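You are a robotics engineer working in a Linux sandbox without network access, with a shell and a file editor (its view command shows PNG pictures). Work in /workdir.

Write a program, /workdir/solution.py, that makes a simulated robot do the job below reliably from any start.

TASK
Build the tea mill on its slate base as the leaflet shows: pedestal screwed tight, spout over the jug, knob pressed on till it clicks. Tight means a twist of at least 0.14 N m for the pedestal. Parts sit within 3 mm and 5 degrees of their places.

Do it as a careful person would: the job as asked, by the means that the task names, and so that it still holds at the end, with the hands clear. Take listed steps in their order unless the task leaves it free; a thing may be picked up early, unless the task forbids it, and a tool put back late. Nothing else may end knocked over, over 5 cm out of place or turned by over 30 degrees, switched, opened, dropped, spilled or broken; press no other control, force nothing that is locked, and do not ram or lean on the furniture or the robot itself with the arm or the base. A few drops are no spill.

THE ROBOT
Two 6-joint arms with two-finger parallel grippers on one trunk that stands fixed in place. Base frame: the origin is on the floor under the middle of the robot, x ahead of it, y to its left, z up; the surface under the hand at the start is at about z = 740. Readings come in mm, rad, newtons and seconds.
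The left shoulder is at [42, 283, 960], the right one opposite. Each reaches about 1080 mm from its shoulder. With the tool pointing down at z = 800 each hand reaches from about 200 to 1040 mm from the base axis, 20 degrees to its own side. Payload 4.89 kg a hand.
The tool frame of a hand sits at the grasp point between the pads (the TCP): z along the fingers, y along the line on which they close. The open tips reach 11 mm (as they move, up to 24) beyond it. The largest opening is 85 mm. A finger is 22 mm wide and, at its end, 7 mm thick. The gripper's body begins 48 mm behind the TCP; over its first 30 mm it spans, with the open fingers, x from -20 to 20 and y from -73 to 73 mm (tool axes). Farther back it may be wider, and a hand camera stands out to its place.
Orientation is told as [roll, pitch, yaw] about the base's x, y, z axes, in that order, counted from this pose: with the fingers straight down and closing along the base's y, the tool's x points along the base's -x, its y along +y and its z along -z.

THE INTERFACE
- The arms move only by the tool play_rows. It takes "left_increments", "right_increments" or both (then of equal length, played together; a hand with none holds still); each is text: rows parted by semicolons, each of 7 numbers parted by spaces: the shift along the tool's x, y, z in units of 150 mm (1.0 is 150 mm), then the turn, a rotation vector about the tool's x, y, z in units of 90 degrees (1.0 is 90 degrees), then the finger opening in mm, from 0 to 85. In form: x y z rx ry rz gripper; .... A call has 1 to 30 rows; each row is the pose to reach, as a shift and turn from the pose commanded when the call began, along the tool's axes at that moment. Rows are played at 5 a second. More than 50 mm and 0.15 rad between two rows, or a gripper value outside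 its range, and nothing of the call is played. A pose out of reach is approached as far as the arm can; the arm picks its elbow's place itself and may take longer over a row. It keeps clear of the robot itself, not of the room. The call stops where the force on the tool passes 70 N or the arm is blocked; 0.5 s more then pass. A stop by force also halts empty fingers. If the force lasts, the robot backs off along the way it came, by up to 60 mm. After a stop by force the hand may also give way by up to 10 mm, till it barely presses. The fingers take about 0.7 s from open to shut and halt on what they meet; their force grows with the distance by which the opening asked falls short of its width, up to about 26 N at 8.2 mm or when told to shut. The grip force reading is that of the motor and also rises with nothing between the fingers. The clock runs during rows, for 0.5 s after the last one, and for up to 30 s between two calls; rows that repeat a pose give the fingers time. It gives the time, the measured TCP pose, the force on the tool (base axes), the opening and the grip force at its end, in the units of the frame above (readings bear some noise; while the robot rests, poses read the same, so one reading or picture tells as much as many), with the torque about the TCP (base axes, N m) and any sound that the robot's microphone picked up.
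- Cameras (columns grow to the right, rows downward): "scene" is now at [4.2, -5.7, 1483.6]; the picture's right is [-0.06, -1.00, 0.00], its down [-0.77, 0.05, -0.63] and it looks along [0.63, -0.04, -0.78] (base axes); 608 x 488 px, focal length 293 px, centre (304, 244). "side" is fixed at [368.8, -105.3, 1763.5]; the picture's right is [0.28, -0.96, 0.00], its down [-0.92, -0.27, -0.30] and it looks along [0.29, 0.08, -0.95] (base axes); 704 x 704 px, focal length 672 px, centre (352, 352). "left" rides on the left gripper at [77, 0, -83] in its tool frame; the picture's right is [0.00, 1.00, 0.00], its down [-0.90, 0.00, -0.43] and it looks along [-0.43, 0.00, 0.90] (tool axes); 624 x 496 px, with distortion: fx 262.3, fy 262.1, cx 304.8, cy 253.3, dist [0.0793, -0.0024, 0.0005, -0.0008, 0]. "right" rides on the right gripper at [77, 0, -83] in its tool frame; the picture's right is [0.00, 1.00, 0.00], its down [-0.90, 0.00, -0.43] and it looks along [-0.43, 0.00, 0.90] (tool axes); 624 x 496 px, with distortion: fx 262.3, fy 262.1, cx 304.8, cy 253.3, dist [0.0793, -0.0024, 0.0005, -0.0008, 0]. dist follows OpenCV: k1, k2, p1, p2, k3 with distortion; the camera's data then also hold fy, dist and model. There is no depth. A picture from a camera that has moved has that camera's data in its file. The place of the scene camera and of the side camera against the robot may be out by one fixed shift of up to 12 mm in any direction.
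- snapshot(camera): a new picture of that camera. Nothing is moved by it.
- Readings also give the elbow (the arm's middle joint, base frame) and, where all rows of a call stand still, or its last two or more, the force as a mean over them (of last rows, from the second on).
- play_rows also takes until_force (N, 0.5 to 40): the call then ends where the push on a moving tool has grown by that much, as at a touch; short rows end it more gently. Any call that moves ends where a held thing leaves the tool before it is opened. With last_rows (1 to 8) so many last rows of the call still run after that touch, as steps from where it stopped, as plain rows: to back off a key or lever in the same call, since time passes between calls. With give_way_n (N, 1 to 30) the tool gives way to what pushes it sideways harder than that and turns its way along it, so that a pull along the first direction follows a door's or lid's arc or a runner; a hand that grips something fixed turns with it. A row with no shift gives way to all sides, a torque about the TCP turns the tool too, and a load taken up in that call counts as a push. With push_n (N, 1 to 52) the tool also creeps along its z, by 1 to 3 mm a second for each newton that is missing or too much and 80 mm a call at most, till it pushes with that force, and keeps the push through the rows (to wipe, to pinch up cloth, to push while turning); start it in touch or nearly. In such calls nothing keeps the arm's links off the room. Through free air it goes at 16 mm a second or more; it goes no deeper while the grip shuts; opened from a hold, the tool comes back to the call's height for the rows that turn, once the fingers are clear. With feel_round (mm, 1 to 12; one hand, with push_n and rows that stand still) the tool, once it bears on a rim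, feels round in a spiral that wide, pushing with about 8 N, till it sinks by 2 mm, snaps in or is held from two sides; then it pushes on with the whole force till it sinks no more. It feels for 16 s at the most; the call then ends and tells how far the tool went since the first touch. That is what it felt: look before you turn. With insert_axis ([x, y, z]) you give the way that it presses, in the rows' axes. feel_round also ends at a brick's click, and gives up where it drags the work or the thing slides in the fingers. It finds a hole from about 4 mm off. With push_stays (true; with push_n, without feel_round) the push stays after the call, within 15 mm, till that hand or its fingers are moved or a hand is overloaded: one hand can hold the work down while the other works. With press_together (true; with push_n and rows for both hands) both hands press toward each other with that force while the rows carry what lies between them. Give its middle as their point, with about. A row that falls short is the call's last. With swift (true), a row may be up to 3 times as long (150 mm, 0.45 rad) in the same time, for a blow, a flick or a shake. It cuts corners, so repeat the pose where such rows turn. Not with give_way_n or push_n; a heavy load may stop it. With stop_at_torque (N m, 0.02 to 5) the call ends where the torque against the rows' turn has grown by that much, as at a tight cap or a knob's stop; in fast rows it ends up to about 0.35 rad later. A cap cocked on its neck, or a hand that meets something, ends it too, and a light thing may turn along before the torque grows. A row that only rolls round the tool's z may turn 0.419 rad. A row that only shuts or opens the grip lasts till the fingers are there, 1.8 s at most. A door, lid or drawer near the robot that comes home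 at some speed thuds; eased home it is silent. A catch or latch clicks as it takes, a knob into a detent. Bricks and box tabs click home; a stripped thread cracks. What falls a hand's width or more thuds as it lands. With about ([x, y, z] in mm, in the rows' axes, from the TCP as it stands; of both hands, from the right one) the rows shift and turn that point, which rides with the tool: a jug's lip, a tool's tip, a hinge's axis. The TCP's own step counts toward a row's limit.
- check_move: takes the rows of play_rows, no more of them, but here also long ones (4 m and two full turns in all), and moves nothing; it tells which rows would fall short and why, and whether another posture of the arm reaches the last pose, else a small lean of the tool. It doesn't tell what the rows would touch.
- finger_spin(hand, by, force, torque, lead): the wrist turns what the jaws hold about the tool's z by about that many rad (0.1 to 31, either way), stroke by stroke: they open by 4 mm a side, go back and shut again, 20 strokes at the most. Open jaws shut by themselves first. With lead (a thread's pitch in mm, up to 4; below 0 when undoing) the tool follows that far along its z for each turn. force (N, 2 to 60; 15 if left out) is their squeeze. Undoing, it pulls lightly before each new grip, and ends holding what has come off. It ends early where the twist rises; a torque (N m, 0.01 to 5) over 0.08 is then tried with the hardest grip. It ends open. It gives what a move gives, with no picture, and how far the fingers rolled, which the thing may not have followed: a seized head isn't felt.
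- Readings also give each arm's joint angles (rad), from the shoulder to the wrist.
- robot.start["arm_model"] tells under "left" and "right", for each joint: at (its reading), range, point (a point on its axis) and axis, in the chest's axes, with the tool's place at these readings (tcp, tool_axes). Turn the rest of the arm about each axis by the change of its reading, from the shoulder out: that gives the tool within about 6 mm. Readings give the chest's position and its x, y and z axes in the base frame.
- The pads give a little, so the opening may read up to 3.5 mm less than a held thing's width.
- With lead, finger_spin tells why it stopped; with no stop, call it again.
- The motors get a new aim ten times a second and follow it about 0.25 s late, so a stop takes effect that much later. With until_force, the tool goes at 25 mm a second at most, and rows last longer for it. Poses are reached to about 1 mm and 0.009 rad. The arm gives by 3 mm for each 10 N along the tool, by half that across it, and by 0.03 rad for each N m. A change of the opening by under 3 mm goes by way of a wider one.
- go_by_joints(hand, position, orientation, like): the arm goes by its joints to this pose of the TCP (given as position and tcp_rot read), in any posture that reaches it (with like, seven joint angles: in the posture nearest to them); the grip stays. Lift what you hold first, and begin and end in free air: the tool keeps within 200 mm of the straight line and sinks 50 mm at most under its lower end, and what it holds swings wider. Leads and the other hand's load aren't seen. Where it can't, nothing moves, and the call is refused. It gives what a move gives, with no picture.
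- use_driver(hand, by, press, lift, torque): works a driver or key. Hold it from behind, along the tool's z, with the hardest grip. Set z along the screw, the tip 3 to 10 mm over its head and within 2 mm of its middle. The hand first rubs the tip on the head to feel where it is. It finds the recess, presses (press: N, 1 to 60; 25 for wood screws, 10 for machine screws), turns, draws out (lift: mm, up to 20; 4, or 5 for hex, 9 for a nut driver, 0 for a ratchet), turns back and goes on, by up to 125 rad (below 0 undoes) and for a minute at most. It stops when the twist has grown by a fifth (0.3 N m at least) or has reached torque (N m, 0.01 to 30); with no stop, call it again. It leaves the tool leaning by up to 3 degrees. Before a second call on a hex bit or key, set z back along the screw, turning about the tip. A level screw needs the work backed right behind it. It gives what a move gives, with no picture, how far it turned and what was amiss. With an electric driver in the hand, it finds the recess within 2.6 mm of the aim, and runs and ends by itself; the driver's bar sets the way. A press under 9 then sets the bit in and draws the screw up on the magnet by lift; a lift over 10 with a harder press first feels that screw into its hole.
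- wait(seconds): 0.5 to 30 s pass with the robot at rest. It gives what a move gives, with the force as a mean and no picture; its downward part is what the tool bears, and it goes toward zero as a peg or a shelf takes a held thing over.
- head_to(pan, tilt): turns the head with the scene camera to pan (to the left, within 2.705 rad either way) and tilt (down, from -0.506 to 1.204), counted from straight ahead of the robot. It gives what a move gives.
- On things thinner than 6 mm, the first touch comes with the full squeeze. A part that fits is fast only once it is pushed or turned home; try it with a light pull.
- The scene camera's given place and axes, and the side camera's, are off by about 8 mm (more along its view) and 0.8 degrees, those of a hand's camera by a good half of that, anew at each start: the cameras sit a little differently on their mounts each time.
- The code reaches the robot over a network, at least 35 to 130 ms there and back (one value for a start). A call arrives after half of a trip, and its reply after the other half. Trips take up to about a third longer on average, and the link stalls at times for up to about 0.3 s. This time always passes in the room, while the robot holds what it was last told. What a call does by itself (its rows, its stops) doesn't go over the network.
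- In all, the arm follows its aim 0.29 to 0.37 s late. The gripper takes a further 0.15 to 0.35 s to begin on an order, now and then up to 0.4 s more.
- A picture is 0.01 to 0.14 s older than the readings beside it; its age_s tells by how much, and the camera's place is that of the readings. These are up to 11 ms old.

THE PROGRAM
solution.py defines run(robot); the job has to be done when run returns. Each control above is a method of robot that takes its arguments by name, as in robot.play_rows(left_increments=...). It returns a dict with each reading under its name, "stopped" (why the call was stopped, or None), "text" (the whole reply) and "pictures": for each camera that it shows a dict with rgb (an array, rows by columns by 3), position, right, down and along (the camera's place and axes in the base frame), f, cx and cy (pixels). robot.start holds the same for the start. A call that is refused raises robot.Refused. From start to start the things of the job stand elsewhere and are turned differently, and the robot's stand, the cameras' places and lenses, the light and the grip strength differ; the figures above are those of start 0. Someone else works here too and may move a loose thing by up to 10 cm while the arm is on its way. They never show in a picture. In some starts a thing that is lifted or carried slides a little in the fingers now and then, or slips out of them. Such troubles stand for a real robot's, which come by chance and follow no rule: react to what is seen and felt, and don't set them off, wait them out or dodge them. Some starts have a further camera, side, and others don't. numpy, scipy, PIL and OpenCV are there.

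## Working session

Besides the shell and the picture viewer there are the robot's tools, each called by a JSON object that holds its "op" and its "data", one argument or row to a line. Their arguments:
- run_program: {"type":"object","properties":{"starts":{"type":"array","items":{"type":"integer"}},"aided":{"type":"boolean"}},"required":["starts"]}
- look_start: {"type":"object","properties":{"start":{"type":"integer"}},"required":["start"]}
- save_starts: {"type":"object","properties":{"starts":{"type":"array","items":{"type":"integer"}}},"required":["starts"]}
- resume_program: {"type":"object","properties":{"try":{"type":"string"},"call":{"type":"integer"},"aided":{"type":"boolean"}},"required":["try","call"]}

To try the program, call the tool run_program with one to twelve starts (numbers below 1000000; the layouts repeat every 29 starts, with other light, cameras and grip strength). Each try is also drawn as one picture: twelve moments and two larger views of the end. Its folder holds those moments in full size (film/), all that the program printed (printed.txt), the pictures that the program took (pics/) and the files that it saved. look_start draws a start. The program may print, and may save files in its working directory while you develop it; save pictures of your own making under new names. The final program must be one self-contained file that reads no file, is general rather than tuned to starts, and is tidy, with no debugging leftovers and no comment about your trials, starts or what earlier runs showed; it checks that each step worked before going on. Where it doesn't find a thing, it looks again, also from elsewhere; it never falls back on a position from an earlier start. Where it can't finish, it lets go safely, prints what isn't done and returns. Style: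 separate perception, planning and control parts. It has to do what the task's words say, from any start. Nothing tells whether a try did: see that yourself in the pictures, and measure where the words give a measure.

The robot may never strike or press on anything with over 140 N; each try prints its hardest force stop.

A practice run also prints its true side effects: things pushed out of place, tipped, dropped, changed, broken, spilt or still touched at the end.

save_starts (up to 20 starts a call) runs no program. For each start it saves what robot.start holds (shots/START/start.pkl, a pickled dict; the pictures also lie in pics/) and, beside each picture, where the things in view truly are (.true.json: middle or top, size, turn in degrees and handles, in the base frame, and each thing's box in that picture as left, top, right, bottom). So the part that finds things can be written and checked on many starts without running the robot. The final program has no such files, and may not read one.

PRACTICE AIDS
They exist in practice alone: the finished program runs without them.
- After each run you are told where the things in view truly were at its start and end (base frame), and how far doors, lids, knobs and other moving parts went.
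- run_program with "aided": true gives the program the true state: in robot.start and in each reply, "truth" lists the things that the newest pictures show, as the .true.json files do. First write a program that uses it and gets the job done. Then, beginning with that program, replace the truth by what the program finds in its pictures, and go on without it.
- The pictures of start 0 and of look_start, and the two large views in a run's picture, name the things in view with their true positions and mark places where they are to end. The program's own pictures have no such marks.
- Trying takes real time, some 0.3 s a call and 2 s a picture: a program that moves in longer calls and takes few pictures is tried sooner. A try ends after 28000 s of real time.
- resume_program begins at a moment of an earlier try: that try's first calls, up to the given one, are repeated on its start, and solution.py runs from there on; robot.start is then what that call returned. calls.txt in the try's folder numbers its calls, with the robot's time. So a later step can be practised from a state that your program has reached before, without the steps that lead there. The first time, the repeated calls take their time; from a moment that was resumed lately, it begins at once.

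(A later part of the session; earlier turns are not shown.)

```bash
cd /workdir && cat src/e_*.py
```

```text
# =============================================================================
# Perception: what is known of the table and the things on it
# =============================================================================

TABLE_HEIGHT = 740.0
TABLE_AREA = (np.array([180.0, -800.0]), np.array([1100.0, 720.0]))
CLUTTER_HEIGHT = 130.0
# A wall shelf overhangs the table's right end: its box, with y counted from the table's left edge.
SHELF = np.array([(100.0, -1600.0, 1215.0), (1200.0, -1230.0, 2000.0)])
TRAVEL_HEIGHT = 88.0               # of the hand's lowest point over the table: above any loose part
BERTH = 170.0                      # this near the mill, which may be shifted, the hand keeps above its top
LEANING = 0.6                      # a part tilted by more than this counts as lying


class Scene:
    """The table, the slate with the parts `built` on it, and the parts that lie `loose`.

    For a part that has gone astray, `last_seen` tells where to look first.
    """

    def __init__(self):
        self.table = TABLE_HEIGHT
        self.slate = self.leaflet = self.boss = None
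        self.boards, self.loose, self.built = [], {}, {}
        self.last_seen = {}
        self.shelf = SHELF + [0, 640, 0]
        self.clutter = np.zeros((0, 3))
        self.bare_spots = np.zeros((0, 2))
        self._open_cells = None

    def floor(self, places):
        """The height of the table, or of the slab that lies on it, at places (x, y)."""
        height = np.full(np.shape(places)[:-1], self.table)
        points = np.concatenate([places, height[..., None]], -1)
        for slab in (*self.boards, self.slate):
            corner = slab.shape.body.high
            height[(np.abs(slab.pose.inward(points)[..., :2]) < corner[:2]).all(-1)] = self.table + corner[2]
        return height

    def standing(self, *but):
        """The things that may hide others, but for the given parts."""
        parts = [thing for part, thing in (*self.loose.items(), *self.built.items()) if part not in but]
        return [thing for thing in (self.leaflet, self.boss, *parts) if thing]

    def solids(self, *but):
        return [self.slate, *self.boards, *self.standing(*but)]

    @property
    def stud(self):
        return self.slate.pose.outward([*STUD_AT, SLATE_TOP])

    def near_mill(self, place):
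        return norm((place - self.stud)[:2]) < BERTH

    def headroom(self, place):
        """The height above which the hand and its load pass over a place."""
        tops = []
        if self.near_mill(place):
            unseen = max((part.shape.body.height for part in self.last_seen), default=0)
            tops = [thing.top + 15 + unseen for thing in self.built.values()]
            tops += [thing.top + 15 for thing in self.loose.values() if self.near_mill(thing.middle)]
        return max([self.table + TRAVEL_HEIGHT, *tops])

    def missing(self):
        return [part for part in PARTS if part not in self.built]

    def lies(self, part):
        return part in self.loose and self.loose[part].pose.tilt > LEANING

    def covered(self, part):
        """Whether other parts are stacked over a built one."""
        return part.shape not in (JUG, CUP) and any(
            later.base and later in self.built for later in PARTS[PARTS.index(part) + 1:])

    def seat(self, part):
        """Where a part belongs: level on the part below it, turned as the slate is.

        It is drawn a little toward the stud's axis, so that the play of the joints doesn't add up.
        """
        if not part.base:
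            return self.slate.pose @ level_pose(*part.seat)
        below = (self.built[part.base].pose if part.base in self.built else self.seat(part.base)).origin
        drift = (self.stud - below) * [1, 1, 0]
        return level_pose(*(below + unit(drift) * min(norm(drift) / 2, 0.7) + part.seat), self.slate.pose.yaw)

    def misfit(self, part, thing):
        """How far a thing is from a part's seat: sideways, upward, and by what angle."""
        step = self.seat(part).inverse() @ thing.pose
        return float(norm(step.origin[:2])), float(step.origin[2]), max(step.tilt, abs(step.yaw) * (part.shape is DISH))

    def on_thread(self, part):
        """Whether a loose part has been started on its stud."""
        if part.fastening != "screw":
            return False
        aside, above, _ = self.misfit(part, self.loose[part])
        return aside < 3 and above < 7

    def note_built(self, part, thing):
        """Take a part as fitted; it is level and at its seat's height."""
        self.loose.pop(part, None)
        self.built[part] = thing.at(level_pose(*thing.pose.origin[:2], self.seat(part).origin[2], thing.pose.yaw))

    def lose(self, part, place):
        self.loose.pop(part, None)
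        self.built.pop(part, None)
        self.last_seen[part] = np.array(place, float)

    def rule_out(self, place):
        """Take note that the table isn't bare here."""
        self.bare_spots = self.bare_spots[norm(self.bare_spots - place[:2]) > 70]

    def lay_out(self, pictures):
        """Find the slate, the boards and the leaflet in views of the whole table; tells if the slate is there."""
        self.slate = find_slate(SLATE, pictures, TABLE_AREA, self.table)
        self.boards = find_boards(pictures, TABLE_AREA, self.table)
        self.leaflet = find_leaflet(pictures, TABLE_AREA, self.table)
        return self.slate is not None

    def calibrate(self, cameras, slates, pictures):
        """Calibrate on sightings of the slate, the newest last, and on the boards in views of the whole table."""
        self.table, things = calibrate(cameras, slates + [(board, pictures) for board in self.boards], self.table)
        self.slate, *self.boards = things[len(slates) - 1:]
        if self.leaflet:
            lowered = self.leaflet.pose.shifted(UP * (self.table - self.leaflet.pose.origin[2]))
            self.leaflet = fit(self.leaflet.at(lowered), pictures, SLIDING)

    def map_table(self, pictures):
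        """Find the table's edge, its clutter and its bare spots in views of the whole table."""
        seen = ColourMap(pictures, TABLE_AREA, self.floor, obstacles=self.standing(*PARTS))
        top = table_cells(seen)
        self.shelf = np.minimum(self.shelf, SHELF + [0, seen.cells[top][:, 1].max() + TABLE_MARGIN, 0])
        foreign = (seen.share("table", "wood")[0] < 0.5) & (seen.floor < self.table + 4)
        foreign = ndimage.binary_opening(foreign, np.ones((27, 27)))
        self._open_cells = top & ~ndimage.binary_dilation(foreign, iterations=2)
        rim = seen.cells[top & foreign & ~ndimage.binary_erosion(foreign)][::2]
        rim = np.c_[rim, np.full(len(rim), self.table)]
        if self.leaflet:
            rim = rim[(np.abs(self.leaflet.pose.inward(rim)[:, :2] - [190, 0]) > [220, 300]).any(1)]
        self.clutter = np.concatenate([rim + UP * height for height in np.linspace(10, CLUTTER_HEIGHT, 6)])
        self.bare_spots = seen.cells[ndimage.distance_transform_edt(self._open_cells) * CELL > 50][::23]

    def search(self, parts, pictures, area=TABLE_AREA):
        """Look for parts in an area of the table: the larger ones first, and once more for any missed."""
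        seen = ColourMap(pictures, area, self.floor, LEVELS, self.standing(*PARTS)[:1] + list(self.built.values()))
        index = np.round((seen.cells - TABLE_AREA[0]) / CELL).astype(int).transpose(2, 0, 1)
        allowed = ndimage.map_coordinates(self._open_cells, index, order=0)
        for part in set(parts) & set(self.loose):
            self.lose(part, self.loose[part].middle)
        parts = sorted(parts, key=lambda part: -len(part.shape.surface[0]) * part.shape.body.radius)
        for part in parts * min(len(parts), 2):
            others = self.standing()
            thing = part not in self.loose and find_part(part.shape, seen, allowed, pictures, others, others)
            if thing:
                self._note_loose(part, thing, showing(thing, pictures))
        self.boss = self.boss or find_boss(self.boards, pictures, self.standing())

    def search_above(self, part, pictures):
        """Look for a part on its own seat and on the other parts, near where it was last seen."""
        place, others = self.last_seen[part], self.standing()
        supports = [thing for thing in (*self.built.values(), *self.loose.values())
                    if norm((thing.middle - place)[:2]) < 220 and len(showing(thing, pictures)) > 1]
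        found = []
        if self.near_mill(place) and (not part.base or part.base in self.built):
            found.append(find_at_seat(part, self.seat(part), pictures, others))
        for support in sorted(supports, key=lambda thing: norm(thing.middle - place)):
            if not any(thing and thing.quality > SURE for thing in found):
                found.append(find_on_top(part.shape, support, pictures, others))
        thing = best_of(filter(None, found))
        if thing:
            self._note_loose(part, thing, showing(thing, pictures))

    def _note_loose(self, part, thing, pictures):
        """Keep a freely fitted part, set level on the floor if that is how it stands."""
        body, obstacles = thing.shape.body, self.standing(part)
        if thing.shape is RING and thing.pose.tilt > np.pi / 2:
            thing = thing.at(thing.pose @ Pose(UP * body.height, turn([np.pi, 0, 0])))
        if thing.pose.tilt < (0.08 if body.radius > 15 else 0.25):
            level = Pose(thing.middle - UP * body.height / 2, swing(thing.pose.axis, UP) @ thing.pose.axes)
            thing = fit(thing.at(level), pictures, LEVEL, NARROW, obstacles)
            heights = self.table + np.array([0, BOARD_TOP, SLATE_TOP]) - thing.pose.origin[2]
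            drop = heights[np.abs(heights).argmin()]
            if abs(drop) < 2:
                thing = fit(thing.at(thing.pose.shifted(UP * drop)), pictures, SLIDING, NARROW, obstacles)
        self.loose[part] = thing
        self.last_seen.pop(part, None)

    def refit(self, part, pictures):
        """Fit a loose part anew in close views; tells whether all of them show it there."""
        obstacles = self.standing(part)
        thing = shaken(fit(self.loose[part], pictures, FREE, WIDE, obstacles), pictures, obstacles)
        if not all(judged(thing, [picture], obstacles).evident for picture in pictures):
            return False
        self._note_loose(part, thing, pictures)
        return True

    def notice_moves(self, pictures, *but):
        """Forget the loose parts whose places these pictures show to be empty."""
        for part, thing in list(self.loose.items()):
            obstacles = self.standing(part)
            views = [picture for picture in pictures if picture.shows(thing.points[::9], obstacles).mean() > 0.9]
            if part not in but and views and colour_likeness(thing, views[-1:], obstacles) < 0.45:
                self.lose(part, thing.middle)

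    def track_slate(self, pictures):
        """Follow the slate with all that is built on it; tells whether these pictures show it."""
        build = joined(self.slate, self.built.values())
        obstacles = self.standing(*self.built)
        found = fit(build, pictures, SLIDING, WIDE, obstacles)
        if min(judged(found, [picture], obstacles).support for picture in pictures) < LIKELY:
            found = find_slate(build.shape, pictures, square(build.pose.origin, 300), self.table)
            if not found or judged(found, pictures[-1:], obstacles).support < LIKELY:
                return False
        motion = found.pose @ build.pose.inverse()
        self.slate = self.slate.at(found.pose)
        self.built = {part: thing.at(motion @ thing.pose) for part, thing in self.built.items()}
        return True

    def refit_built(self, part, pictures):
        """Fit a built part's place and turn anew; gives it as these pictures show it."""
        thing = fit(self.built[part], pictures, SEATED, WIDE, self.standing(part))
        if thing.evident:
            self.built[part] = thing
        return thing

    def spout_error(self, dish, pictures):
        """Find anew where the built dish's spout points; gives the angle by which it is off."""
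        expected = self.refit_built(dish, pictures)
        yaw = with_spout(expected, pictures, self.standing(dish)).pose.yaw
        turned = fit(expected.at(level_pose(*expected.pose.origin, yaw)), pictures, SEATED, WIDE, self.standing(dish))
        if turned.quality > expected.quality:
            self.built[dish] = turned
        return self.misfit(dish, self.built[dish])[2]

    def check_seated(self, part, pictures):
        """Fit a part that was let go on its seat, and take it as built if it sits right."""
        obstacles = self.standing(part)
        thing = shaken(fit(self.loose[part], pictures, FREE, WIDE, obstacles), pictures, obstacles)
        aside, above, angle = self.misfit(part, thing)
        if not thing.evident:
            self.lose(part, thing.middle)
        elif aside < 2.6 and abs(above) < 2.4 and angle < 0.05 + 0.8 / part.shape.body.radius:
            self.note_built(part, thing)
        else:
            self.loose[part] = thing
        return part in self.built

    def recheck(self, pictures):
        """Take as not fitted the uncovered parts that these pictures show to have left their seats."""
        for part, thing in list(self.built.items()):
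            rim, obstacles = thing.points[thing.points[:, 2] > thing.top - 3], self.standing(part)
            views = [picture for picture in pictures if picture.shows(rim, obstacles).mean() > 0.6]
            if len(views) > 1 and not part.fastening and not self.covered(part):
                thing = self.refit_built(part, views)
                if not thing.evident or thing.support < 0.6 or self.misfit(part, thing)[0] > 2.6:
                    self.loose[part] = self.built.pop(part)
                    self.check_seated(part, views)


def in_hand(held, picture):
    """Where a held part is in the tool's frame now, or None if the picture doesn't show it."""
    expected = held.at(picture.tool @ held.pose)
    seen = shaken(fit(expected, [picture], (4, 4, 4, 0.1, 0.1, 0.2), WIDE), [picture])
    if not seen.evident:
        return None
    slid = norm(seen.middle - expected.middle) > 2.0 or seen.pose.axis @ expected.pose.axis < np.cos(0.06)
    if not slid:
        across = (seen.middle - expected.middle) @ expected.pose.axes * [1, 1, 0]
        start = expected.at(expected.pose @ level_pose(*across, (expected.pose.inverse() @ seen.pose).yaw))
        seen = fit(start, [picture], (2, 2, 0.15, 0.008, 0.008, 0.2), NARROW)
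    return seen.at(picture.tool.inverse() @ seen.pose)
```

```bash
cd /workdir && cat src/f_*.py
```

```text
# =============================================================================
# Planning: the arm's reach, clearances, routes, grasps and places
# =============================================================================

CAMERA_BOX = np.array([(20.0, -26.0, -125.0), (102.0, 26.0, -68.0)])
LINK_RADIUS = 58.0
BODY_FRONT = 185.0                 # the hand keeps ahead of this x, clear of the trunk and the shoulders
# The box round the other hand when that is parked, with y counted toward its side.
PARKED_HAND = np.array([(140.0, 290.0, 1335.0), (420.0, 540.0, 2000.0)])
ROW_SHIFT, ROW_TURN = 40.0, 0.13
LEAN_CAMERA_UP, LEAN_CAMERA_DOWN = 1.06, 0.52
HOVER = 22.0                       # between the hand or its load and what it is about to meet


class Trouble(Exception):
    """A step did not go as meant; it may be tried again."""


class Stuck(Exception):
    """A step can't be done."""


class Arm:
    """The kinematics of one arm."""

    def __init__(self, start, side):
        model = start["arm_model"][side]
        chest = Pose(np.array(start["chest position"], float), np.array(start["chest axes"], float).T)
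        moving = norm(np.array(model["axis"])) > 0.5
        self._home, self._limits = np.array(model["at"])[moving], np.array(model["range"])[moving]
        self._points = chest.outward(np.array(model["point"])[moving])
        self._axes = unit(np.array(model["axis"])[moving] @ chest.axes.T)
        self._tool = chest @ Pose(np.array(model["tcp"], float), np.array(model["tool_axes"], float).T)
        self._roll_sign = np.sign(self._axes[5] @ self._tool.axis)
        self._pointed = lru_cache(maxsize=4096)(self._point)
        self.shoulder = self._points[0]

    def _forward(self, joints):
        """The tool's pose, and a point on each joint's axis with that axis."""
        carried, points, axes = Pose(), [], []
        for point, axis, angle in zip(self._points, self._axes, joints - self._home):
            points.append(carried.outward(point))
            axes.append(carried.axes @ axis)
            rotation = turn(axis * angle)
            carried = carried @ Pose(point - rotation @ point, rotation)
        return carried @ self._tool, np.array(points), np.array(axes)

    def _point(self, origin, direction):
        """Joint angles that put the tool here, pointing this way, in the arm's usual posture."""
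        joints, direction = self._home.copy(), unit(direction)
        for _ in range(25):
            tool, points, axes = self._forward(joints)
            error = np.r_[origin - tool.origin, 300 * turn_vector(swing(tool.axis, direction))]
            if norm(error) < 1:
                return joints
            rates = np.c_[np.cross(axes, tool.origin - points),
                          300 * (axes - np.outer(axes @ tool.axis, tool.axis))][:5]
            step = np.linalg.solve(rates @ rates.T + 100 * np.eye(5), rates @ error)
            joints[:5] += step * min(1, 0.4 / np.abs(step).max())
        return None

    def joints(self, pose):
        """The joint angles for a pose of the tool, or None where it is out of reach."""
        joints = self._pointed(tuple(pose.origin.round()), tuple(pose.axis.round(2)))
        if joints is None:
            return None
        tool, _, axes = self._forward(joints)
        return np.r_[joints[:5], wrap(joints[5] + turn_vector(pose.axes @ tool.axes.T) @ axes[5])]

    def slack(self, pose):
        """How far the joints are from their limits and the wrist from lining up; below 0 out of reach."""
        joints = self.joints(pose)
        if joints is None:
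            return -1.0
        margins = np.minimum(joints - self._limits[:, 0], self._limits[:, 1] - joints)
        return min(*margins[:5], 3 * margins[5], abs(np.sin(joints[4])) - 0.3)

    def links(self, pose):
        """Points along the forearm and the wrist."""
        _, points, axes = self._forward(self.joints(pose))
        wrist = points[5] + axes[5] * ((points[4] - points[5]) @ axes[5])
        bends = [*points[2:5], wrist, (wrist + points[5]) / 2]
        return np.concatenate([np.linspace(a, b, 2 + int(norm(b - a) / 45)) for a, b in zip(bends, bends[1:])])

    def roll_between(self, start, goal):
        """The tool's turn about its own axis that the last joint makes between two poses."""
        ends = self.joints(start), self.joints(goal)
        return 0.0 if ends[0] is None or ends[1] is None else (ends[1][5] - ends[0][5]) * self._roll_sign

    def glide(self, start, goal, step=ROW_SHIFT):
        """Poses a row apart along a straight line, turning the way round that the wrist can."""
        lean = turn_vector(swing(start.axis, goal.axis))
        roll = turn_vector((turn(lean) @ start.axes).T @ goal.axes)[2]
        roll += 2 * np.pi * np.round((self.roll_between(start, goal) - roll) / (2 * np.pi))
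        shift = goal.origin - start.origin
        count = int(np.ceil(max(norm(shift) / step, np.hypot(norm(lean), roll) / ROW_TURN, 1e-3)))
        return [Pose(start.origin + shift * share, turn(lean * share) @ start.axes @ turn(UP * roll * share))
                for share in np.arange(1, count + 1) / count]


def overhead(arm, x, y, height=270):
    """A pose high over the table, with y counted toward the arm's own side."""
    return Pose(np.array([x, y * np.sign(arm.shoulder[1]), TABLE_HEIGHT + height]), tool_axes(0))


def parking(arm):
    """A pose so high that the other hand can work under it."""
    return overhead(arm, 340, 400, 610)


def scanning(arm, offset):
    """Poses from which the camera sees the arm's half of the table."""
    return [overhead(arm, x - offset / 2, y - offset)
            for x, y in ((570, 390), (720, 390), (720, 130), (570, 130), (420, 130), (420, 390))]


def hand_boxes(gap, load=None, sweep=0.0):
    """Boxes in the tool's frame round the hand and its load, drawn out backward by `sweep`."""
    boxes = [*gripper_boxes(gap), CAMERA_BOX]
    if load:
        boxes.append([load.points.min(0), load.points.max(0)])
    return np.array(boxes) - [UP * sweep, UP * 0]


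def least_corner(pose, boxes):
    """The least x, y and z that boxes in this frame reach."""
    return pose.origin + (boxes[:, :, None] * pose.axes).min(1).sum(-1).min(0)


def distance_to_boxes(points, boxes):
    """For each point the distance to the nearest box; below 0 inside one."""
    outside = np.maximum(boxes[:, 0] - points[:, None], points[:, None] - boxes[:, 1])
    return (norm(np.maximum(outside, 0)) + np.minimum(outside.max(-1), 0)).min(1)


def backed_off(pose, distance):
    return pose.shifted(-pose.axis * distance)


@dataclass(frozen=True)
class Grasp:
    """A pose of the tool at a part, the openings before and at the grip, and the way in."""
    pose: Pose
    opening: float
    width: float
    depth: float
    cost: float = 0.0

    @property
    def hover(self):
        return backed_off(self.pose, self.depth + HOVER)


class Planner:
    """Chooses poses and routes for one arm among the things of a scene.

    `setbacks` are poses at which something went wrong; others are preferred to them.
    """
    FAR = 60.0

    def __init__(self, scene, arm):
        self.scene, self.arm = scene, arm
        self.setbacks = []
        self._other_hand = np.sort(PARKED_HAND * [1, -np.sign(arm.shoulder[1]), 1], 0)

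    def clearances(self, pose, boxes, but=()):
        """Distances of the hand and of the arm from the table, from the robot and from each thing."""
        links, (rear, _, bottom) = self.arm.links(pose), least_corner(pose, boxes)
        gaps = [min(bottom, links[:, 2].min() - LINK_RADIUS) - self.scene.table,
                min(rear, links[-1, 0] - LINK_RADIUS) - BODY_FRONT,
                distance_to_boxes(links, np.array([self.scene.shelf, self._other_hand])).min() - LINK_RADIUS]
        for thing in self.scene.solids(*but):
            if distance_to_boxes(pose.inward(thing.middle[None]), boxes)[0] < thing.reach + self.FAR:
                gaps.append(distance_to_boxes(pose.inward(thing.points), boxes).min())
            if norm(links - thing.middle).min() < thing.reach + LINK_RADIUS + self.FAR:
                gaps.append(norm(thing.points[::3, None] - links).min() - LINK_RADIUS)
        return np.array(gaps)

    def risk(self, pose, boxes, but=(), slack=0.2):
        """A cost for coming near things; 100 or more where the pose can't be taken."""
        if self.arm.slack(pose) < slack:
            return np.inf
        gaps = self.clearances(pose, boxes, but)
        clutter = distance_to_boxes(pose.inward(self.scene.clutter), boxes).min(initial=self.FAR)
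        return float(np.exp(-gaps.clip(-15) / 6).sum() + 100 * (gaps < -0.5).sum() + np.exp(-max(clutter, 0) / 15))

    def effort(self, start, goal):
        """A cost for the wrist's turn on the way to a pose, and for the setbacks near it."""
        distances = [norm(goal.twist_to(pose) * [1, 1, 1, 50, 50, 50]) for pose in self.setbacks]
        return 0.03 * abs(self.arm.roll_between(start, goal)) + 2 * np.exp(-np.array(distances) / 60).sum()

    def aloft(self, pose, boxes, extra=0.0):
        """The pose, raised if need be so that the boxes keep the scene's headroom."""
        lack = self.scene.headroom(pose.origin) + extra - least_corner(pose, boxes)[2]
        return pose.shifted(UP * max(lack, 0))

    def _routes(self, start, goal, boxes):
        """Lists of corners from start to goal, the plainest and lowest first."""
        def raised(pose, extra):
            own_hang = pose.origin[2] - least_corner(pose, boxes)[2]
            return self.aloft(pose, boxes, extra + hang - own_hang)

        if norm((goal.origin - start.origin)[:2]) < 90:
            yield [start, goal]
        hang = max(pose.origin[2] - least_corner(pose, boxes)[2] for pose in (start, goal))
        low = raised(start, 0), raised(goal, 0)
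        line = self.arm.glide(*low)
        halfway = line[(len(line) - 1) // 2]
        over_mill = [pose for pose in line if self.scene.near_mill(pose.origin)]
        over_mill = [pose for pose in over_mill[:1] + over_mill[-1:] if raised(pose, -5).origin[2] > pose.origin[2]]
        for extra in (0, 40, 85, 130, 180):
            ends = raised(start, extra), raised(goal, extra)
            yield [start, ends[0], *(raised(pose, extra) for pose in over_mill), ends[1], goal]
            yield [start, low[0], raised(halfway, extra), low[1], goal]
            for near in (650, 520):
                bends = [pose.shifted([min(near - pose.origin[0], 0), 0, 0]) for pose in ends]
                yield [start, ends[0], *bends, ends[1], goal]

    def route(self, start, goal, gap, load=None):
        """Poses a row apart that lead the hand and its load clear of everything, pausing at corners."""
        boxes = hand_boxes(gap, load)
        ends = [(pose, self.clearances(pose, boxes).min(), self.arm.slack(pose))
                for pose in (start, goal) if self.arm.joints(pose) is not None]

        def passable(pose):
            wanted = min([20.0] + [min(0.6 * room, room - 1) + 0.1 * norm((pose.origin - end.origin)[:2])
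                                   for end, room, _ in ends])
            return (self.arm.slack(pose) > min([0.05] + [slack - 0.03 for _, _, slack in ends])
                    and self.clearances(pose, boxes).min() > wanted)

        for corners in self._routes(start, goal, boxes):
            legs = [self.arm.glide(a, b) for a, b in zip(corners, corners[1:]) if norm(a.twist_to(b)) > 1e-3]
            if all(passable(pose) for leg in legs for pose in leg):
                return [pose for leg in legs for pose in (*leg, leg[-1])] or [goal]
        raise Trouble("there is no clear way for the arm")

    def viewpoint(self, start, target, rise, gap, load=None, eyes=(), but=()):
        """A pose above a target that shows it well, and from another side than the given eyes."""
        boxes, options = hand_boxes(gap, load), []
        upright = swing(start.axes @ load.pose.axis, UP) @ start.axes if load else tool_axes(0)
        for lead, share in ((55, 1), (75, 1)) if load else ((0, 1), (40, 1), (80, 1), (0, 0.7), (-60, 0.7)):
            for yaw in circle(16):
                axes = turn(UP * yaw) @ upright
                pose = self.aloft(Pose(target + UP * rise * share - axes[:, 0] * lead, axes), boxes)
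                eye = pose.outward(CAMERA_IN_TOOL)
                hidden = any(thing.hides(target[None], eye)[0] for thing in self.scene.standing(*but))
                alike = sum(np.exp(-(norm(eye - other) / 75) ** 2) for other in eyes)
                flaws = 0.002 * abs(lead) + 2 * (1 - share) + 2 * hidden + 1.5 * alike
                options.append((self.effort(start, pose) + flaws, pose))
        best = (100, None)
        for cost, pose in sorted(options, key=lambda option: option[0]):
            if cost < best[0]:
                best = min(best, (cost + 12 * self.risk(pose, boxes), pose), key=lambda option: option[0])
        if best[1] is None:
            raise Trouble("there is no pose from which to look")
        return best[1]

    def views_of_slate(self, gap):
        """Close views of the slate from several sides and slants, as calibration needs them."""
        boxes, side = hand_boxes(gap), np.sign(self.arm.shoulder[1])
        sight, poses = unit([-0.24, 0, 0.97]), []
        for yaw, pitch, distance in ((1.5, 0.25, 180), (0, 0.2, 170), (0, -0.25, 200), (-1.5, 0, 190)):
            axes = tool_axes(side * yaw, pitch)
            pose = Pose(self.scene.slate.middle - axes @ (CAMERA_IN_TOOL + sight * distance), axes)
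            pose = self.aloft(pose, boxes, 8)
            poses += [pose] if self.risk(pose, boxes) < 1 else []
        return poses

    def _grasps_of_standing(self, part, thing):
        """Grasps along the part's axis, from above."""
        reach = Pose(UP * (part.tips + fingertip(part.width)))
        for yaw in circle(24):
            pose = thing.pose @ reach @ Pose(axes=tool_axes(yaw))
            cost = 0.0
            if part.shape is DISH:
                cost = 0.05 * (1 + np.cos(yaw))
                held = pose.inverse() @ thing.pose
                if part.base in self.scene.built and self.arm.slack(self.scene.seat(part) @ held.inverse()) < 0.3:
                    cost += 5
            yield pose, part.width, thing.shape.body.height - part.tips, cost

    def _grasps_of_lying(self, part, thing):
        """Grasps across the part's waist, leaning toward its top so that it can be turned upright."""
        height, width = part.waist
        across = norm(thing.pose.axis[:2]) > 0.2
        way = np.arctan2(thing.pose.axis[1], thing.pose.axis[0])
        for skew in (0, 0.08, -0.08, 0.17, -0.17) if across else circle(12):
            toward = heading(way + skew)
            for lean, side in ((LEAN_CAMERA_DOWN, 1), (0.35, 1), (0.18, 1), (0, 1), (LEAN_CAMERA_UP, -1), (0.8, -1)):
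                axis = -(UP * np.cos(lean) + toward * np.sin(lean))
                first = side * (toward * np.cos(lean) - UP * np.sin(lean))
                axes = np.stack([first, np.cross(axis, first), axis], 1)
                left = max(thing.pose.tilt - lean - (LEAN_CAMERA_UP if side > 0 else LEAN_CAMERA_DOWN), 0)
                for bite in (13, 9, 5, 2):
                    pose = Pose(thing.pose.outward(UP * height) + axis * (bite - fingertip(width)), axes)
                    depth = fingertip(width) - pose.inward(thing.points)[:, 2].min()
                    yield pose, width, depth, 2 * left + abs(skew) * across + 0.5 * (side < 0) + 2.5 / bite

    def grasp(self, part, start):
        """The best grasp of a loose part; its cost is 100 or more if there is none."""
        thing = self.scene.loose[part]
        kinds = self._grasps_of_standing if thing.pose.tilt < LEANING else self._grasps_of_lying
        options = [Grasp(pose, min(width + room, 85), width, depth, cost + narrow + self.effort(start, pose))
                   for pose, width, depth, cost in kinds(part, thing) for room, narrow in ((18, 0), (10, 0.25))]
        best = replace(options[0], cost=np.inf)
        for grasp in sorted(options, key=lambda grasp: grasp.cost):
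            if grasp.cost < best.cost and self.arm.slack(grasp.hover) > 0.15:
                boxes = np.concatenate([hand_boxes(gap, sweep=grasp.depth + HOVER)
                                        for gap in (grasp.opening, grasp.width)])
                cost = grasp.cost + self.risk(grasp.pose, boxes, [part])
                best = replace(grasp, cost=cost) if cost < best.cost else best
        return best

    def reaches(self, place):
        """Whether the hand, pointing down, can work at this place and look at it."""
        return all(max(self.arm.slack(Pose(place + UP * rise, tool_axes(yaw))) for yaw in (0, 1.5)) > 0.25
                   for rise in (40, 150))

    def seating(self, part, held, gap, start):
        """The tool's pose with the held part on its seat, or None if the hand can't put it there."""
        boxes, seat = hand_boxes(gap, sweep=60), self.scene.seat(part)
        yaws = (seat.inverse() @ start @ held.pose).yaw + circle(24) if held.shape.round else [0]
        poses = [seat @ level_pose(yaw=yaw) @ held.pose.inverse() for yaw in yaws]
        costs = [self.risk(pose, boxes, [part.base], 0.12) + self.effort(start, pose)
                 + (np.inf if self.arm.slack(pose.shifted(UP * (part.entry + HOVER))) < 0.12 else 0)
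                 + (0.3 * (3 - self.arm.slack(pose)) if part.fastening == "screw" else 0) for pose in poses]
        pose = poses[np.argmin(costs)]
        return pose if min(costs) < 100 and pose.axis[2] < -np.cos(0.3) else None

    def resting(self, held, gap, start, suits):
        """The tool's pose with the held part as upright as can be on a free spot that `suits`."""
        tilt = turn_vector(swing(-UP, held.pose.axis))
        limit = LEAN_CAMERA_UP if held.pose.axis[0] > 0 else LEAN_CAMERA_DOWN
        upright = swing(turn(tilt * min(1, (limit + 0.06) / max(norm(tilt), 1e-6))) @ -UP, UP)
        crowd = np.concatenate([thing.points[::5, :2] for thing in self.scene.solids()])
        spots = self.scene.bare_spots
        spots = spots[cKDTree(crowd).query(spots)[0] > held.shape.body.radius + 35]
        detours = (norm(spots - start.origin[:2]) + 0.7 * norm(spots - self.scene.slate.middle[:2])) / 400
        boxes, options = hand_boxes(gap, sweep=70), []
        for detour, spot in sorted(zip(detours, map(tuple, spots)))[::3]:
            for yaw in circle(16) if len(options) < 50 and suits(np.r_[spot, self.scene.table]) else ():
                axes = turn(UP * yaw) @ upright
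                foot = np.r_[(axes @ held.middle)[:2], (held.points @ axes[2]).min()]
                pose = Pose(np.r_[spot, self.scene.table] - foot, axes)
                risk = self.risk(pose, boxes)
                if risk < 100 and min(map(self.arm.slack, (backed_off(pose, 70), pose.shifted(UP * 130)))) > 0.2:
                    sideways = 1 - abs(np.sin(self.arm.joints(pose)[4]))
                    options.append((detour + self.effort(start, pose) + 6 * risk + 2 * sideways, pose))
        if not options:
            raise Trouble("there is no free spot to set the part down")
        return min(options, key=lambda option: option[0])[1]

    def spout_pinch(self, dish, start):
        """A grasp astride the spout, and the tool's poses that swing it round to its place."""
        seat, now = self.scene.seat(dish), self.scene.built[dish].pose
        error = (seat.inverse() @ now).yaw
        turns = [now @ level_pose(yaw=-angle) for angle in np.linspace(0, error, 2 + int(abs(error) / 0.05))]
        opening, width = 34.0, 13.0
        boxes = np.concatenate([hand_boxes(gap, sweep=10 + HOVER) for gap in (opening, width)])
        options = []
        for lean in (0.15, 0.3, 0.45):
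            for yaw in (0, np.pi):
                axes = turn([0, lean, 0]) @ tool_axes(yaw)
                arc = [frame @ Pose([57, 0, 14] - axes[:, 2] * fingertip(width), axes) for frame in turns]
                cost = max(self.risk(pose, boxes, [dish]) for pose in arc) + self.effort(start, arc[0]) + lean
                options.append((Grasp(arc[0], opening, width, 10, cost), arc))
        return min(options, key=lambda option: option[0].cost)
```

```bash
cd /workdir && cat src/g_*.py src/h_*.py
```

```text
# =============================================================================
# Control: moving a hand, gripping, touching and turning
# =============================================================================

ROW_UNITS = np.array([150.0] * 3 + [np.pi / 2] * 3)
CALL_ROWS, CALL_TURN = 30, 2.6
WIDEST = 85.0
TOUCH = 4.0
THREAD_PITCH = 1.25
TIGHT = 0.2                        # N m, with a margin over the 0.14 that is asked


class Dropped(Trouble):
    """The held part has left the fingers."""


class Hand:
    """One arm with its gripper and its camera. What it holds is `held`, in the tool's frame.

    Rows are counted from the measured pose, so each call makes up for the error of the last.
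    """

    def __init__(self, robot, side, scene, sounds):
        self.robot, self.side = robot, side
        self.arm = Arm(robot.start, side)
        self.planner = Planner(scene, self.arm)
        self.camera = Camera()
        self.held = None
        self.sounds = sounds
        self._read(robot.start)
        self.goal = self.pose
        self._opening = self._grip_width = min(self.gap, WIDEST)

    def _read(self, reply):
        roll, pitch, yaw = reply[f"{self.side}_tcp_rot"]
        self.pose = Pose(np.array(reply[f"{self.side}_position"], float), tool_axes(yaw, pitch, roll))
        self.gap = float(reply[f"{self.side}_finger_gap"])
        self.sounds += [line for line in reply.get("text", "").splitlines() if line.startswith("heard")]

    def _call(self, control, **arguments):
        """Use one of the robot's controls; gives why it stopped, or an empty text."""
        try:
            reply = getattr(self.robot, control)(**arguments)
        except self.robot.Refused as refusal:
            raise Trouble(f"the robot refused a move: {refusal}") from refusal
        self._read(reply)
        stop = reply["stopped"] or ""
        if self.held and ("left the tool" in stop or self.gap < self._grip_width / 2):
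            self.held = None
            raise Dropped("it slipped out of the fingers")
        return stop

    def _play(self, poses, **options):
        rows = [np.r_[self.pose.twist_to(pose) / ROW_UNITS, self._opening] for pose in poses]
        text = "; ".join(" ".join(f"{value:.5f}" for value in row) for row in rows)
        return self._call("play_rows", **{f"{self.side}_increments": text}, **options)

    @property
    def load(self):
        """What the hand holds, in the base frame."""
        return self.held and self.held.at(self.pose @ self.held.pose)

    def follow(self, poses):
        """Go through poses that lie a row apart, in free air."""
        while poses:
            poses = self.arm.glide(self.pose, poses[0], 46)[:-1] + poses
            near = [norm(self.pose.twist_to(pose)[3:]) < CALL_TURN for pose in poses[:CALL_ROWS]] + [False]
            rows, poses = poses[:near.index(False)], poses[near.index(False):]
            stop = self._play(rows)
            error = self.pose.twist_to(rows[-1])
            if stop or norm(error[:3]) > 20 or norm(error[3:]) > 0.1:
                raise Trouble(f"the arm didn't get there: {stop or 'it fell short'}")

    def glide(self, goal, step=ROW_SHIFT):
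        self.follow([*self.arm.glide(self.pose, goal, step), goal])

    def travel(self, goal, opening=None):
        """Go to a pose by a clear route; empty fingers take the given opening on the way."""
        self.goal = goal
        poses = self.planner.route(self.pose, goal, max(self.gap, opening or 0), self.held)
        self._opening = opening or self._opening
        self.follow(poses)

    def settle(self, goal):
        """Make up for what the last move missed."""
        for _ in range(4):
            error = self.pose.twist_to(goal)
            if norm(error * [1, 1, 0.4, 50, 50, 25]) < 0.55:
                return
            if self._play([self.pose.twisted(0.8 * error)]):
                raise Trouble("the hand met something")

    def advance(self, goal, step, force=TOUCH):
        """Go straight toward a pose till the tool touches something."""
        step = max(step, norm(goal.origin - self.pose.origin) / CALL_ROWS)
        self._play(self.arm.glide(self.pose, goal, step), until_force=force)

    def withdraw(self, distance):
        self.glide(backed_off(self.pose, distance), 10)

    def press(self, force, **options):
        self._play([self.pose] * 4, push_n=force, **options)

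    def open(self, opening):
        """Let go; gives what was held, in the base frame."""
        load, self.held, self._opening = self.load, None, min(opening, WIDEST)
        self._play([self.pose])
        return load

    def grip(self, thing, width):
        """Shut the fingers on a thing, which they draw into their middle."""
        self._opening = 0.0
        self._play([self.pose])
        if abs(self.gap - width) > 4.5:
            raise Trouble("the fingers didn't shut on it")
        held = thing.at(self.pose.inverse() @ thing.pose)
        axes = swing(held.pose.axis, unit(held.pose.axis * [1, 0, 1])) @ held.pose.axes
        self.held = held.at(Pose(held.middle * [1, 0, 1] - axes[:, 2] * held.shape.body.height / 2, axes))
        self._grip_width = self.gap

    def spin(self, angle):
        """Turn what lies between the fingers along its thread; tells whether it came tight."""
        self.held = None
        stop = self._call("finger_spin", hand=self.side, by=angle, force=20, torque=TIGHT,
                          lead=np.sign(angle) * THREAD_PITCH)
        self._opening = min(self.gap, WIDEST)
        return "rose to the torque" in stop

    def picture(self):
        """Take a picture; it also tells how a held part sits in the fingers now."""
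        shot = self.robot.snapshot(camera=self.side)["pictures"][self.side]
        picture = Picture(shot, self.camera, self.pose, self.gap)
        if self.held:
            self.held = in_hand(self.held, picture) or self.held
            picture.held = self.load
        return picture


# =============================================================================
# The job
# =============================================================================

ATTEMPTS = 10
SCAN_OFFSETS = (0, 35, 70)
FINGER_ROOM = 9.0                  # how much wider than a part the fingers open to let it go
SPOUT_PLAY = 0.04


class Builder:
    """Builds the mill with one hand at a time, the other one parked."""

    def __init__(self, robot):
        self.scene = Scene()
        self.sounds = []
        self.hands = [Hand(robot, side, self.scene, self.sounds) for side in ("left", "right")]
        self.hand = self.hands[0]
        self.carried = None
        self.attempts = Counter()
        self.scan_offsets = cycle(SCAN_OFFSETS)

    def use(self, hand):
        if hand is not self.hand:
            self.park()
            self.hand = hand
        return hand

    def park(self):
        self.hand.travel(parking(self.hand.arm), WIDEST)

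    def heard(self, sound):
        return any(sound in line for line in self.sounds)

    # --- Looking ---------------------------------------------------------------

    def look_at(self, target, rise, count=1, eyes=(), but=()):
        """Pictures of a target from so many sides, other than those of the given eyes."""
        hand, pictures = self.hand, []
        for _ in range(count):
            seen_from = [*eyes, *(picture.pose.origin for picture in pictures)]
            hand.travel(hand.planner.viewpoint(hand.pose, target, rise, hand.gap, hand.held, seen_from, but))
            pictures.append(hand.picture())
        return pictures

    def scan_table(self):
        """Pictures of the whole table from both hands, each time from other places."""
        pictures, offset = [], next(self.scan_offsets)
        for hand in self.hands:
            hand.glide(parking(hand.arm))
        for hand in self.hands:
            for pose in scanning(hand.arm, offset):
                hand.glide(pose)
                pictures.append(hand.picture())
            hand.glide(parking(hand.arm))
        return pictures

    def view_slate(self):
        """The slate, and close pictures from all round that agree on where it is."""
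        for _ in range(3):
            pictures = []
            for pose in self.hand.planner.views_of_slate(self.hand.gap):
                self.hand.travel(pose)
                pictures.append(self.hand.picture())
            slate = find_slate(SLATE, pictures, square(self.scene.slate.middle, 260), self.scene.table)
            if slate and min(colour_likeness(slate, [picture]) for picture in pictures) > 0.85 * slate.likeness:
                return slate, pictures
            self.scene.slate = find_slate(SLATE, pictures[-1:], TABLE_AREA, self.scene.table) or self.scene.slate
        raise Trouble("the slate doesn't show clearly")

    def calibrate(self, pictures):
        """Calibrate both cameras on close views of the slate and on these views of the table."""
        sightings = [(self.scene.slate, pictures)]
        for hand in self.hands:
            self.use(hand)
            sightings.append(self.view_slate())
        self.scene.calibrate([hand.camera for hand in self.hands], sightings, pictures)

    def survey(self):
        """Find the slate, calibrate the cameras, and find the parts."""
        for _ in SCAN_OFFSETS:
            pictures = self.scan_table()
            for hand in self.hands:
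                hand.camera.balance([picture for picture in pictures if picture.camera is hand.camera])
            if self.scene.lay_out(pictures):
                break
        else:
            raise Trouble("the slate isn't to be seen")
        self.calibrate(pictures)
        self.scene.map_table(pictures)
        self.scene.search(PARTS, pictures)

    def look_round(self, part):
        """Look for a part round about where it was last seen, and for what it may have upset there."""
        scene, place = self.scene, np.r_[self.scene.last_seen[part][:2], self.scene.table]
        self.use(min(self.hands, key=lambda hand: norm(hand.arm.shoulder - place) - 150 * (hand is self.hand)))
        pictures = self.look_at(place, 190, 4)
        scene.notice_moves(pictures)
        scene.track_slate(pictures)
        scene.search([part], pictures, square(place, 220))
        if part not in scene.loose:
            scene.search_above(part, pictures)
        if not scene.last_seen:
            scene.recheck(pictures)

    def find_strays(self):
        """Find again the parts that have gone astray: near their last places, or else anywhere."""
        scene, sought = self.scene, set()
        while strays := [part for part in scene.last_seen if part not in sought]:
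            sought.add(strays[0])
            self.look_round(strays[0])
        if any(part not in scene.loose for part in scene.missing()):
            self.park()
            pictures = self.scan_table()
            scene.track_slate(showing(scene.slate, pictures))
            scene.search(scene.missing(), pictures)

    def confirm(self, part, pictures):
        self.scene.notice_moves(pictures, part)
        if not self.scene.refit(part, pictures):
            self.scene.lose(part, self.scene.loose[part].middle)
            raise Trouble("it isn't where it was")

    # --- Taking and setting down ---------------------------------------------------

    def best_grasp(self, part):
        grasp = self.hand.planner.grasp(part, self.hand.pose)
        if grasp.cost >= 100:
            raise Trouble("the fingers can't get at it")
        return grasp

    def choose_hand(self, part):
        def cost(hand):
            distance = norm(self.scene.loose[part].middle - hand.arm.shoulder)
            return (min(hand.planner.grasp(part, hand.pose).cost, 200) + distance / 500 + 0.1 * (hand is not self.hand)
                    + 20 * (not hand.planner.reaches(self.scene.seat(part).origin)))
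        return self.use(min(self.hands, key=cost))

    def go_astride(self, grasp):
        """Bring the open fingers gently down to a grasp's pose; they back off if they meet something."""
        hand = self.hand
        hand.travel(grasp.hover, grasp.opening)
        hand.settle(grasp.hover)
        hand.advance(grasp.pose, 5)
        if norm(hand.pose.origin - grasp.pose.origin) > 3.5:
            hand.glide(grasp.hover, 10)
            raise Trouble("the fingers met something on the way to it")
        hand.settle(grasp.pose)

    def take_hold(self, part):
        """Look at a loose part from two sides and shut the fingers on it; gives the grasp."""
        hand = self.choose_hand(part)
        eye = hand.planner.grasp(part, hand.pose).hover.outward(CAMERA_IN_TOOL)
        pictures = self.look_at(self.scene.loose[part].middle, 110, eyes=[eye], but=[part])
        self.confirm(part, pictures)
        grasp = self.best_grasp(part)
        hand.travel(grasp.hover, grasp.opening)
        self.confirm(part, pictures + [hand.picture()])
        grasp = self.best_grasp(part)
        self.go_astride(grasp)
        try:
            hand.grip(self.scene.loose[part], grasp.width)
        except Trouble:
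            hand.open(grasp.opening)
            hand.glide(grasp.hover, 10)
            raise
        del self.scene.loose[part]
        self.carried = part
        return grasp

    def let_go(self, part):
        """Open the fingers and draw them clear of the part."""
        hand = self.hand
        depth = fingertip(hand.gap) - hand.held.points[:, 2].min()
        self.scene.loose[part] = hand.open(hand.gap + FINGER_ROOM)
        hand.withdraw(depth + HOVER)

    def set_down(self, part):
        """Stand the held part on a free spot from where it can be taken to its seat."""
        hand, seat = self.hand, self.scene.seat(part).origin
        able = [other.planner for other in self.hands if other.planner.reaches(seat)]

        def suits(place):
            return any(planner.reaches(place) for planner in able)

        hand.picture()
        for _ in range(3):
            goal = hand.planner.resting(hand.held, hand.gap, hand.pose, suits)
            planned = hand.held
            hand.travel(goal.shifted(UP * HOVER))
            hand.picture()
            if planned.pose.axis @ hand.held.pose.axis > np.cos(0.1):
                hand.advance(goal.shifted(-UP * 8), 3)
                if hand.load.points[:, 2].min() < self.scene.table + 8:
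                    return self.let_go(part)
                self.scene.rule_out(hand.load.middle)
                hand.glide(hand.pose.shifted(UP * HOVER), 10)
        raise Trouble("it can't be set down")

    # --- Fitting ---------------------------------------------------------------------

    def seated_pose(self, part):
        """The tool's pose with the held part on its seat."""
        hand = self.hand
        goal = hand.planner.seating(part, hand.held, hand.gap, hand.pose)
        if goal is None:
            raise Trouble("the hand can't put it on its seat")
        return goal

    def sight_seat(self, part):
        """Bring the held part, the slate and the part below up to date."""
        scene, pictures = self.scene, [self.hand.picture()]
        if not scene.track_slate(pictures):
            pictures = self.look_at(scene.slate.middle, 260, 2)
            if not scene.track_slate(pictures):
                raise Trouble("the slate isn't where it was")
        if part.base:
            scene.refit_built(part.base, pictures)

    def aim(self, part):
        """Bring the held part just over its seat; gives the tool's pose with the part seated."""
        hand, rise = self.hand, UP * (part.entry + HOVER)
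        hover = hand.planner.aloft(self.seated_pose(part).shifted(rise), hand_boxes(hand.gap, hand.held))
        for _ in range(5):
            hand.travel(hover)
            self.sight_seat(part)
            goal = self.seated_pose(part)
            hover = goal.shifted(rise)
            if norm(hand.pose.twist_to(hover) * [1, 1, 0.4, 50, 50, 25]) < 4:
                mouth = goal.shifted(UP * (part.entry + 3))
                hand.glide(mouth, 8)
                hand.settle(mouth)
                return goal
        raise Trouble("its seat doesn't keep still")

    def insert(self, part):
        """Lower the held part till it bears on its seat."""
        hand = self.hand
        allowed = 7.0 if part.fastening == "screw" else max(2.0, 0.45 * part.entry)
        for feel in (False, False, True):
            goal = self.aim(part)
            hand.advance(goal.shifted(-UP * 4), 3)
            if feel and (hand.pose.origin - goal.origin)[2] > allowed:
                hand.press(8, feel_round=3)
            if (hand.pose.origin - goal.origin)[2] <= allowed or self.heard("snap"):
                return
            hand.glide(Pose(np.r_[hand.pose.origin[:2], goal.origin[2] + part.entry + HOVER], hand.pose.axes), 10)
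        raise Trouble("it doesn't go onto its seat")

    def inspect(self, part):
        """Look at a part that was let go on its seat; tells whether it sits right."""
        pictures = [self.hand.picture()]
        pictures += self.look_at(self.scene.loose[part].middle, 100, eyes=[pictures[0].pose.origin], but=[part])
        self.scene.track_slate(pictures)
        return self.scene.check_seated(part, pictures)

    def screw_tight(self, part):
        """Screw the part between the fingers down its stud; tells whether it came tight."""
        hand = self.hand
        self.scene.loose[part] = Thing(part.shape, self.scene.seat(part))
        tight = any(hand.spin(12) for _ in range(4))
        hand.withdraw(part.shape.body.height - part.tips + HOVER)
        return tight

    def snap_on(self):
        """Press the held part on; tells whether it has clicked."""
        for force in (8, 14, 20):
            if not self.heard("snap"):
                self.hand.press(force)
        return self.heard("snap")

    def fasten(self, part):
        """Make fast the held part, which bears on its seat, let it go and check it."""
        if part.fastening == "screw":
            fast = self.screw_tight(part)
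        else:
            fast = part.fastening != "snap" or self.snap_on()
            self.let_go(part)
        if not self.inspect(part):
            raise Trouble("it doesn't sit right")
        if not fast:
            self.scene.loose[part] = self.scene.built.pop(part)
            raise Trouble("it didn't come fast")
        self.sounds.clear()
        for hand in self.hands:
            hand.planner.setbacks.clear()

    def handle(self, part):
        """Take a loose part one step on: upright, within reach of its seat, or onto it."""
        if part not in self.scene.loose:
            raise Trouble("it isn't to be seen")
        lying, threaded = self.scene.lies(part), self.scene.on_thread(part)
        grasp = self.take_hold(part)
        hand = self.hand
        if threaded:
            hand.spin(-4)
            return self.fasten(part)
        hand.glide(hand.pose.shifted(UP * (grasp.depth + 10)), 10)
        if lying or not hand.planner.reaches(self.scene.seat(part).origin):
            return self.set_down(part)
        self.insert(part)
        if part.fastening == "screw":
            hand.press(6)
        self.fasten(part)

    def turn_spout(self):
        """Take the spout between the fingers and swing it over the jug."""
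        pinches = {hand: hand.planner.spout_pinch(SPOUT_DISH, hand.pose) for hand in self.hands}
        hand = self.use(min(pinches, key=lambda hand: pinches[hand][0].cost))
        pinch, arc = pinches[hand]
        if pinch.cost >= 100:
            raise Trouble("the fingers can't get at the spout")
        self.go_astride(pinch)
        hand.open(pinch.width)
        hand.follow(arc + arc[-1:])
        hand.settle(arc[-1])
        hand.open(pinch.opening)
        hand.withdraw(pinch.depth + HOVER)
        self.scene.built[SPOUT_DISH] = Thing(DISH, self.scene.seat(SPOUT_DISH))

    def review(self):
        """Look over the whole mill and turn its spout if need be; tells whether all was in place."""
        scene = self.scene
        pictures = self.look_at(scene.seat(SPOUT_DISH).outward([55, 0, 22]), 150, 3, but=[SPOUT_DISH])
        if not scene.track_slate(pictures):
            raise Trouble("the slate isn't where it was")
        scene.recheck(pictures)
        if scene.missing():
            return False
        if scene.spout_error(SPOUT_DISH, pictures) > SPOUT_PLAY:
            self.turn_spout()
            return False
        return True

    # --- The steps ---------------------------------------------------------------------

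    def next_part(self):
        """The part to handle next, or None. Lying parts are stood up first; the rest keep the leaflet's order."""
        missing = self.scene.missing()
        lying = [part for part in missing if self.scene.lies(part) and self.attempts[part] < 3]
        return next(iter(lying + missing), None)

    def step(self):
        """Do the next thing that is to be done; tells whether the mill is finished."""
        try:
            if self.hand.held:
                self.set_down(self.carried)
            self.find_strays()
            part = self.next_part()
            if not part:
                return self.review()
            self.handle(part)
            return False
        except Dropped:
            self.scene.lose(self.carried, self.hand.pose.origin)
            self.hand.open(self.hand.gap + 60)
            self.hand.withdraw(40)
            raise

    def build(self):
        """Take step after step, starting anew after each trouble."""
        self.survey()
        finished = False
        while not finished:
            part = self.next_part()
            name = part.name if part else "mill"
            self.attempts[part] += 1
            if self.attempts[part] > ATTEMPTS:
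                raise Stuck(f"the {name} couldn't be brought into place")
            try:
                finished = self.step()
            except Trouble as trouble:
                print(f"{name}: {trouble}")
                self.hand.planner.setbacks.append(self.hand.goal)

    def finish(self):
        """Leave the hands empty and clear, and tell what is missing."""
        try:
            if self.hand.held:
                self.set_down(self.carried)
            if self.scene.slate:
                self.park()
        except Trouble as trouble:
            print(f"The hand couldn't be cleared: {trouble}.")
        if self.scene.missing():
            print("Not fitted:", ", ".join(part.name for part in self.scene.missing()))


def run(robot):
    builder = Builder(robot)
    try:
        builder.build()
        print("The tea mill is built.")
    except (Trouble, Stuck) as trouble:
        print(f"The job isn't done: {trouble}.")
    finally:
        builder.finish()
```

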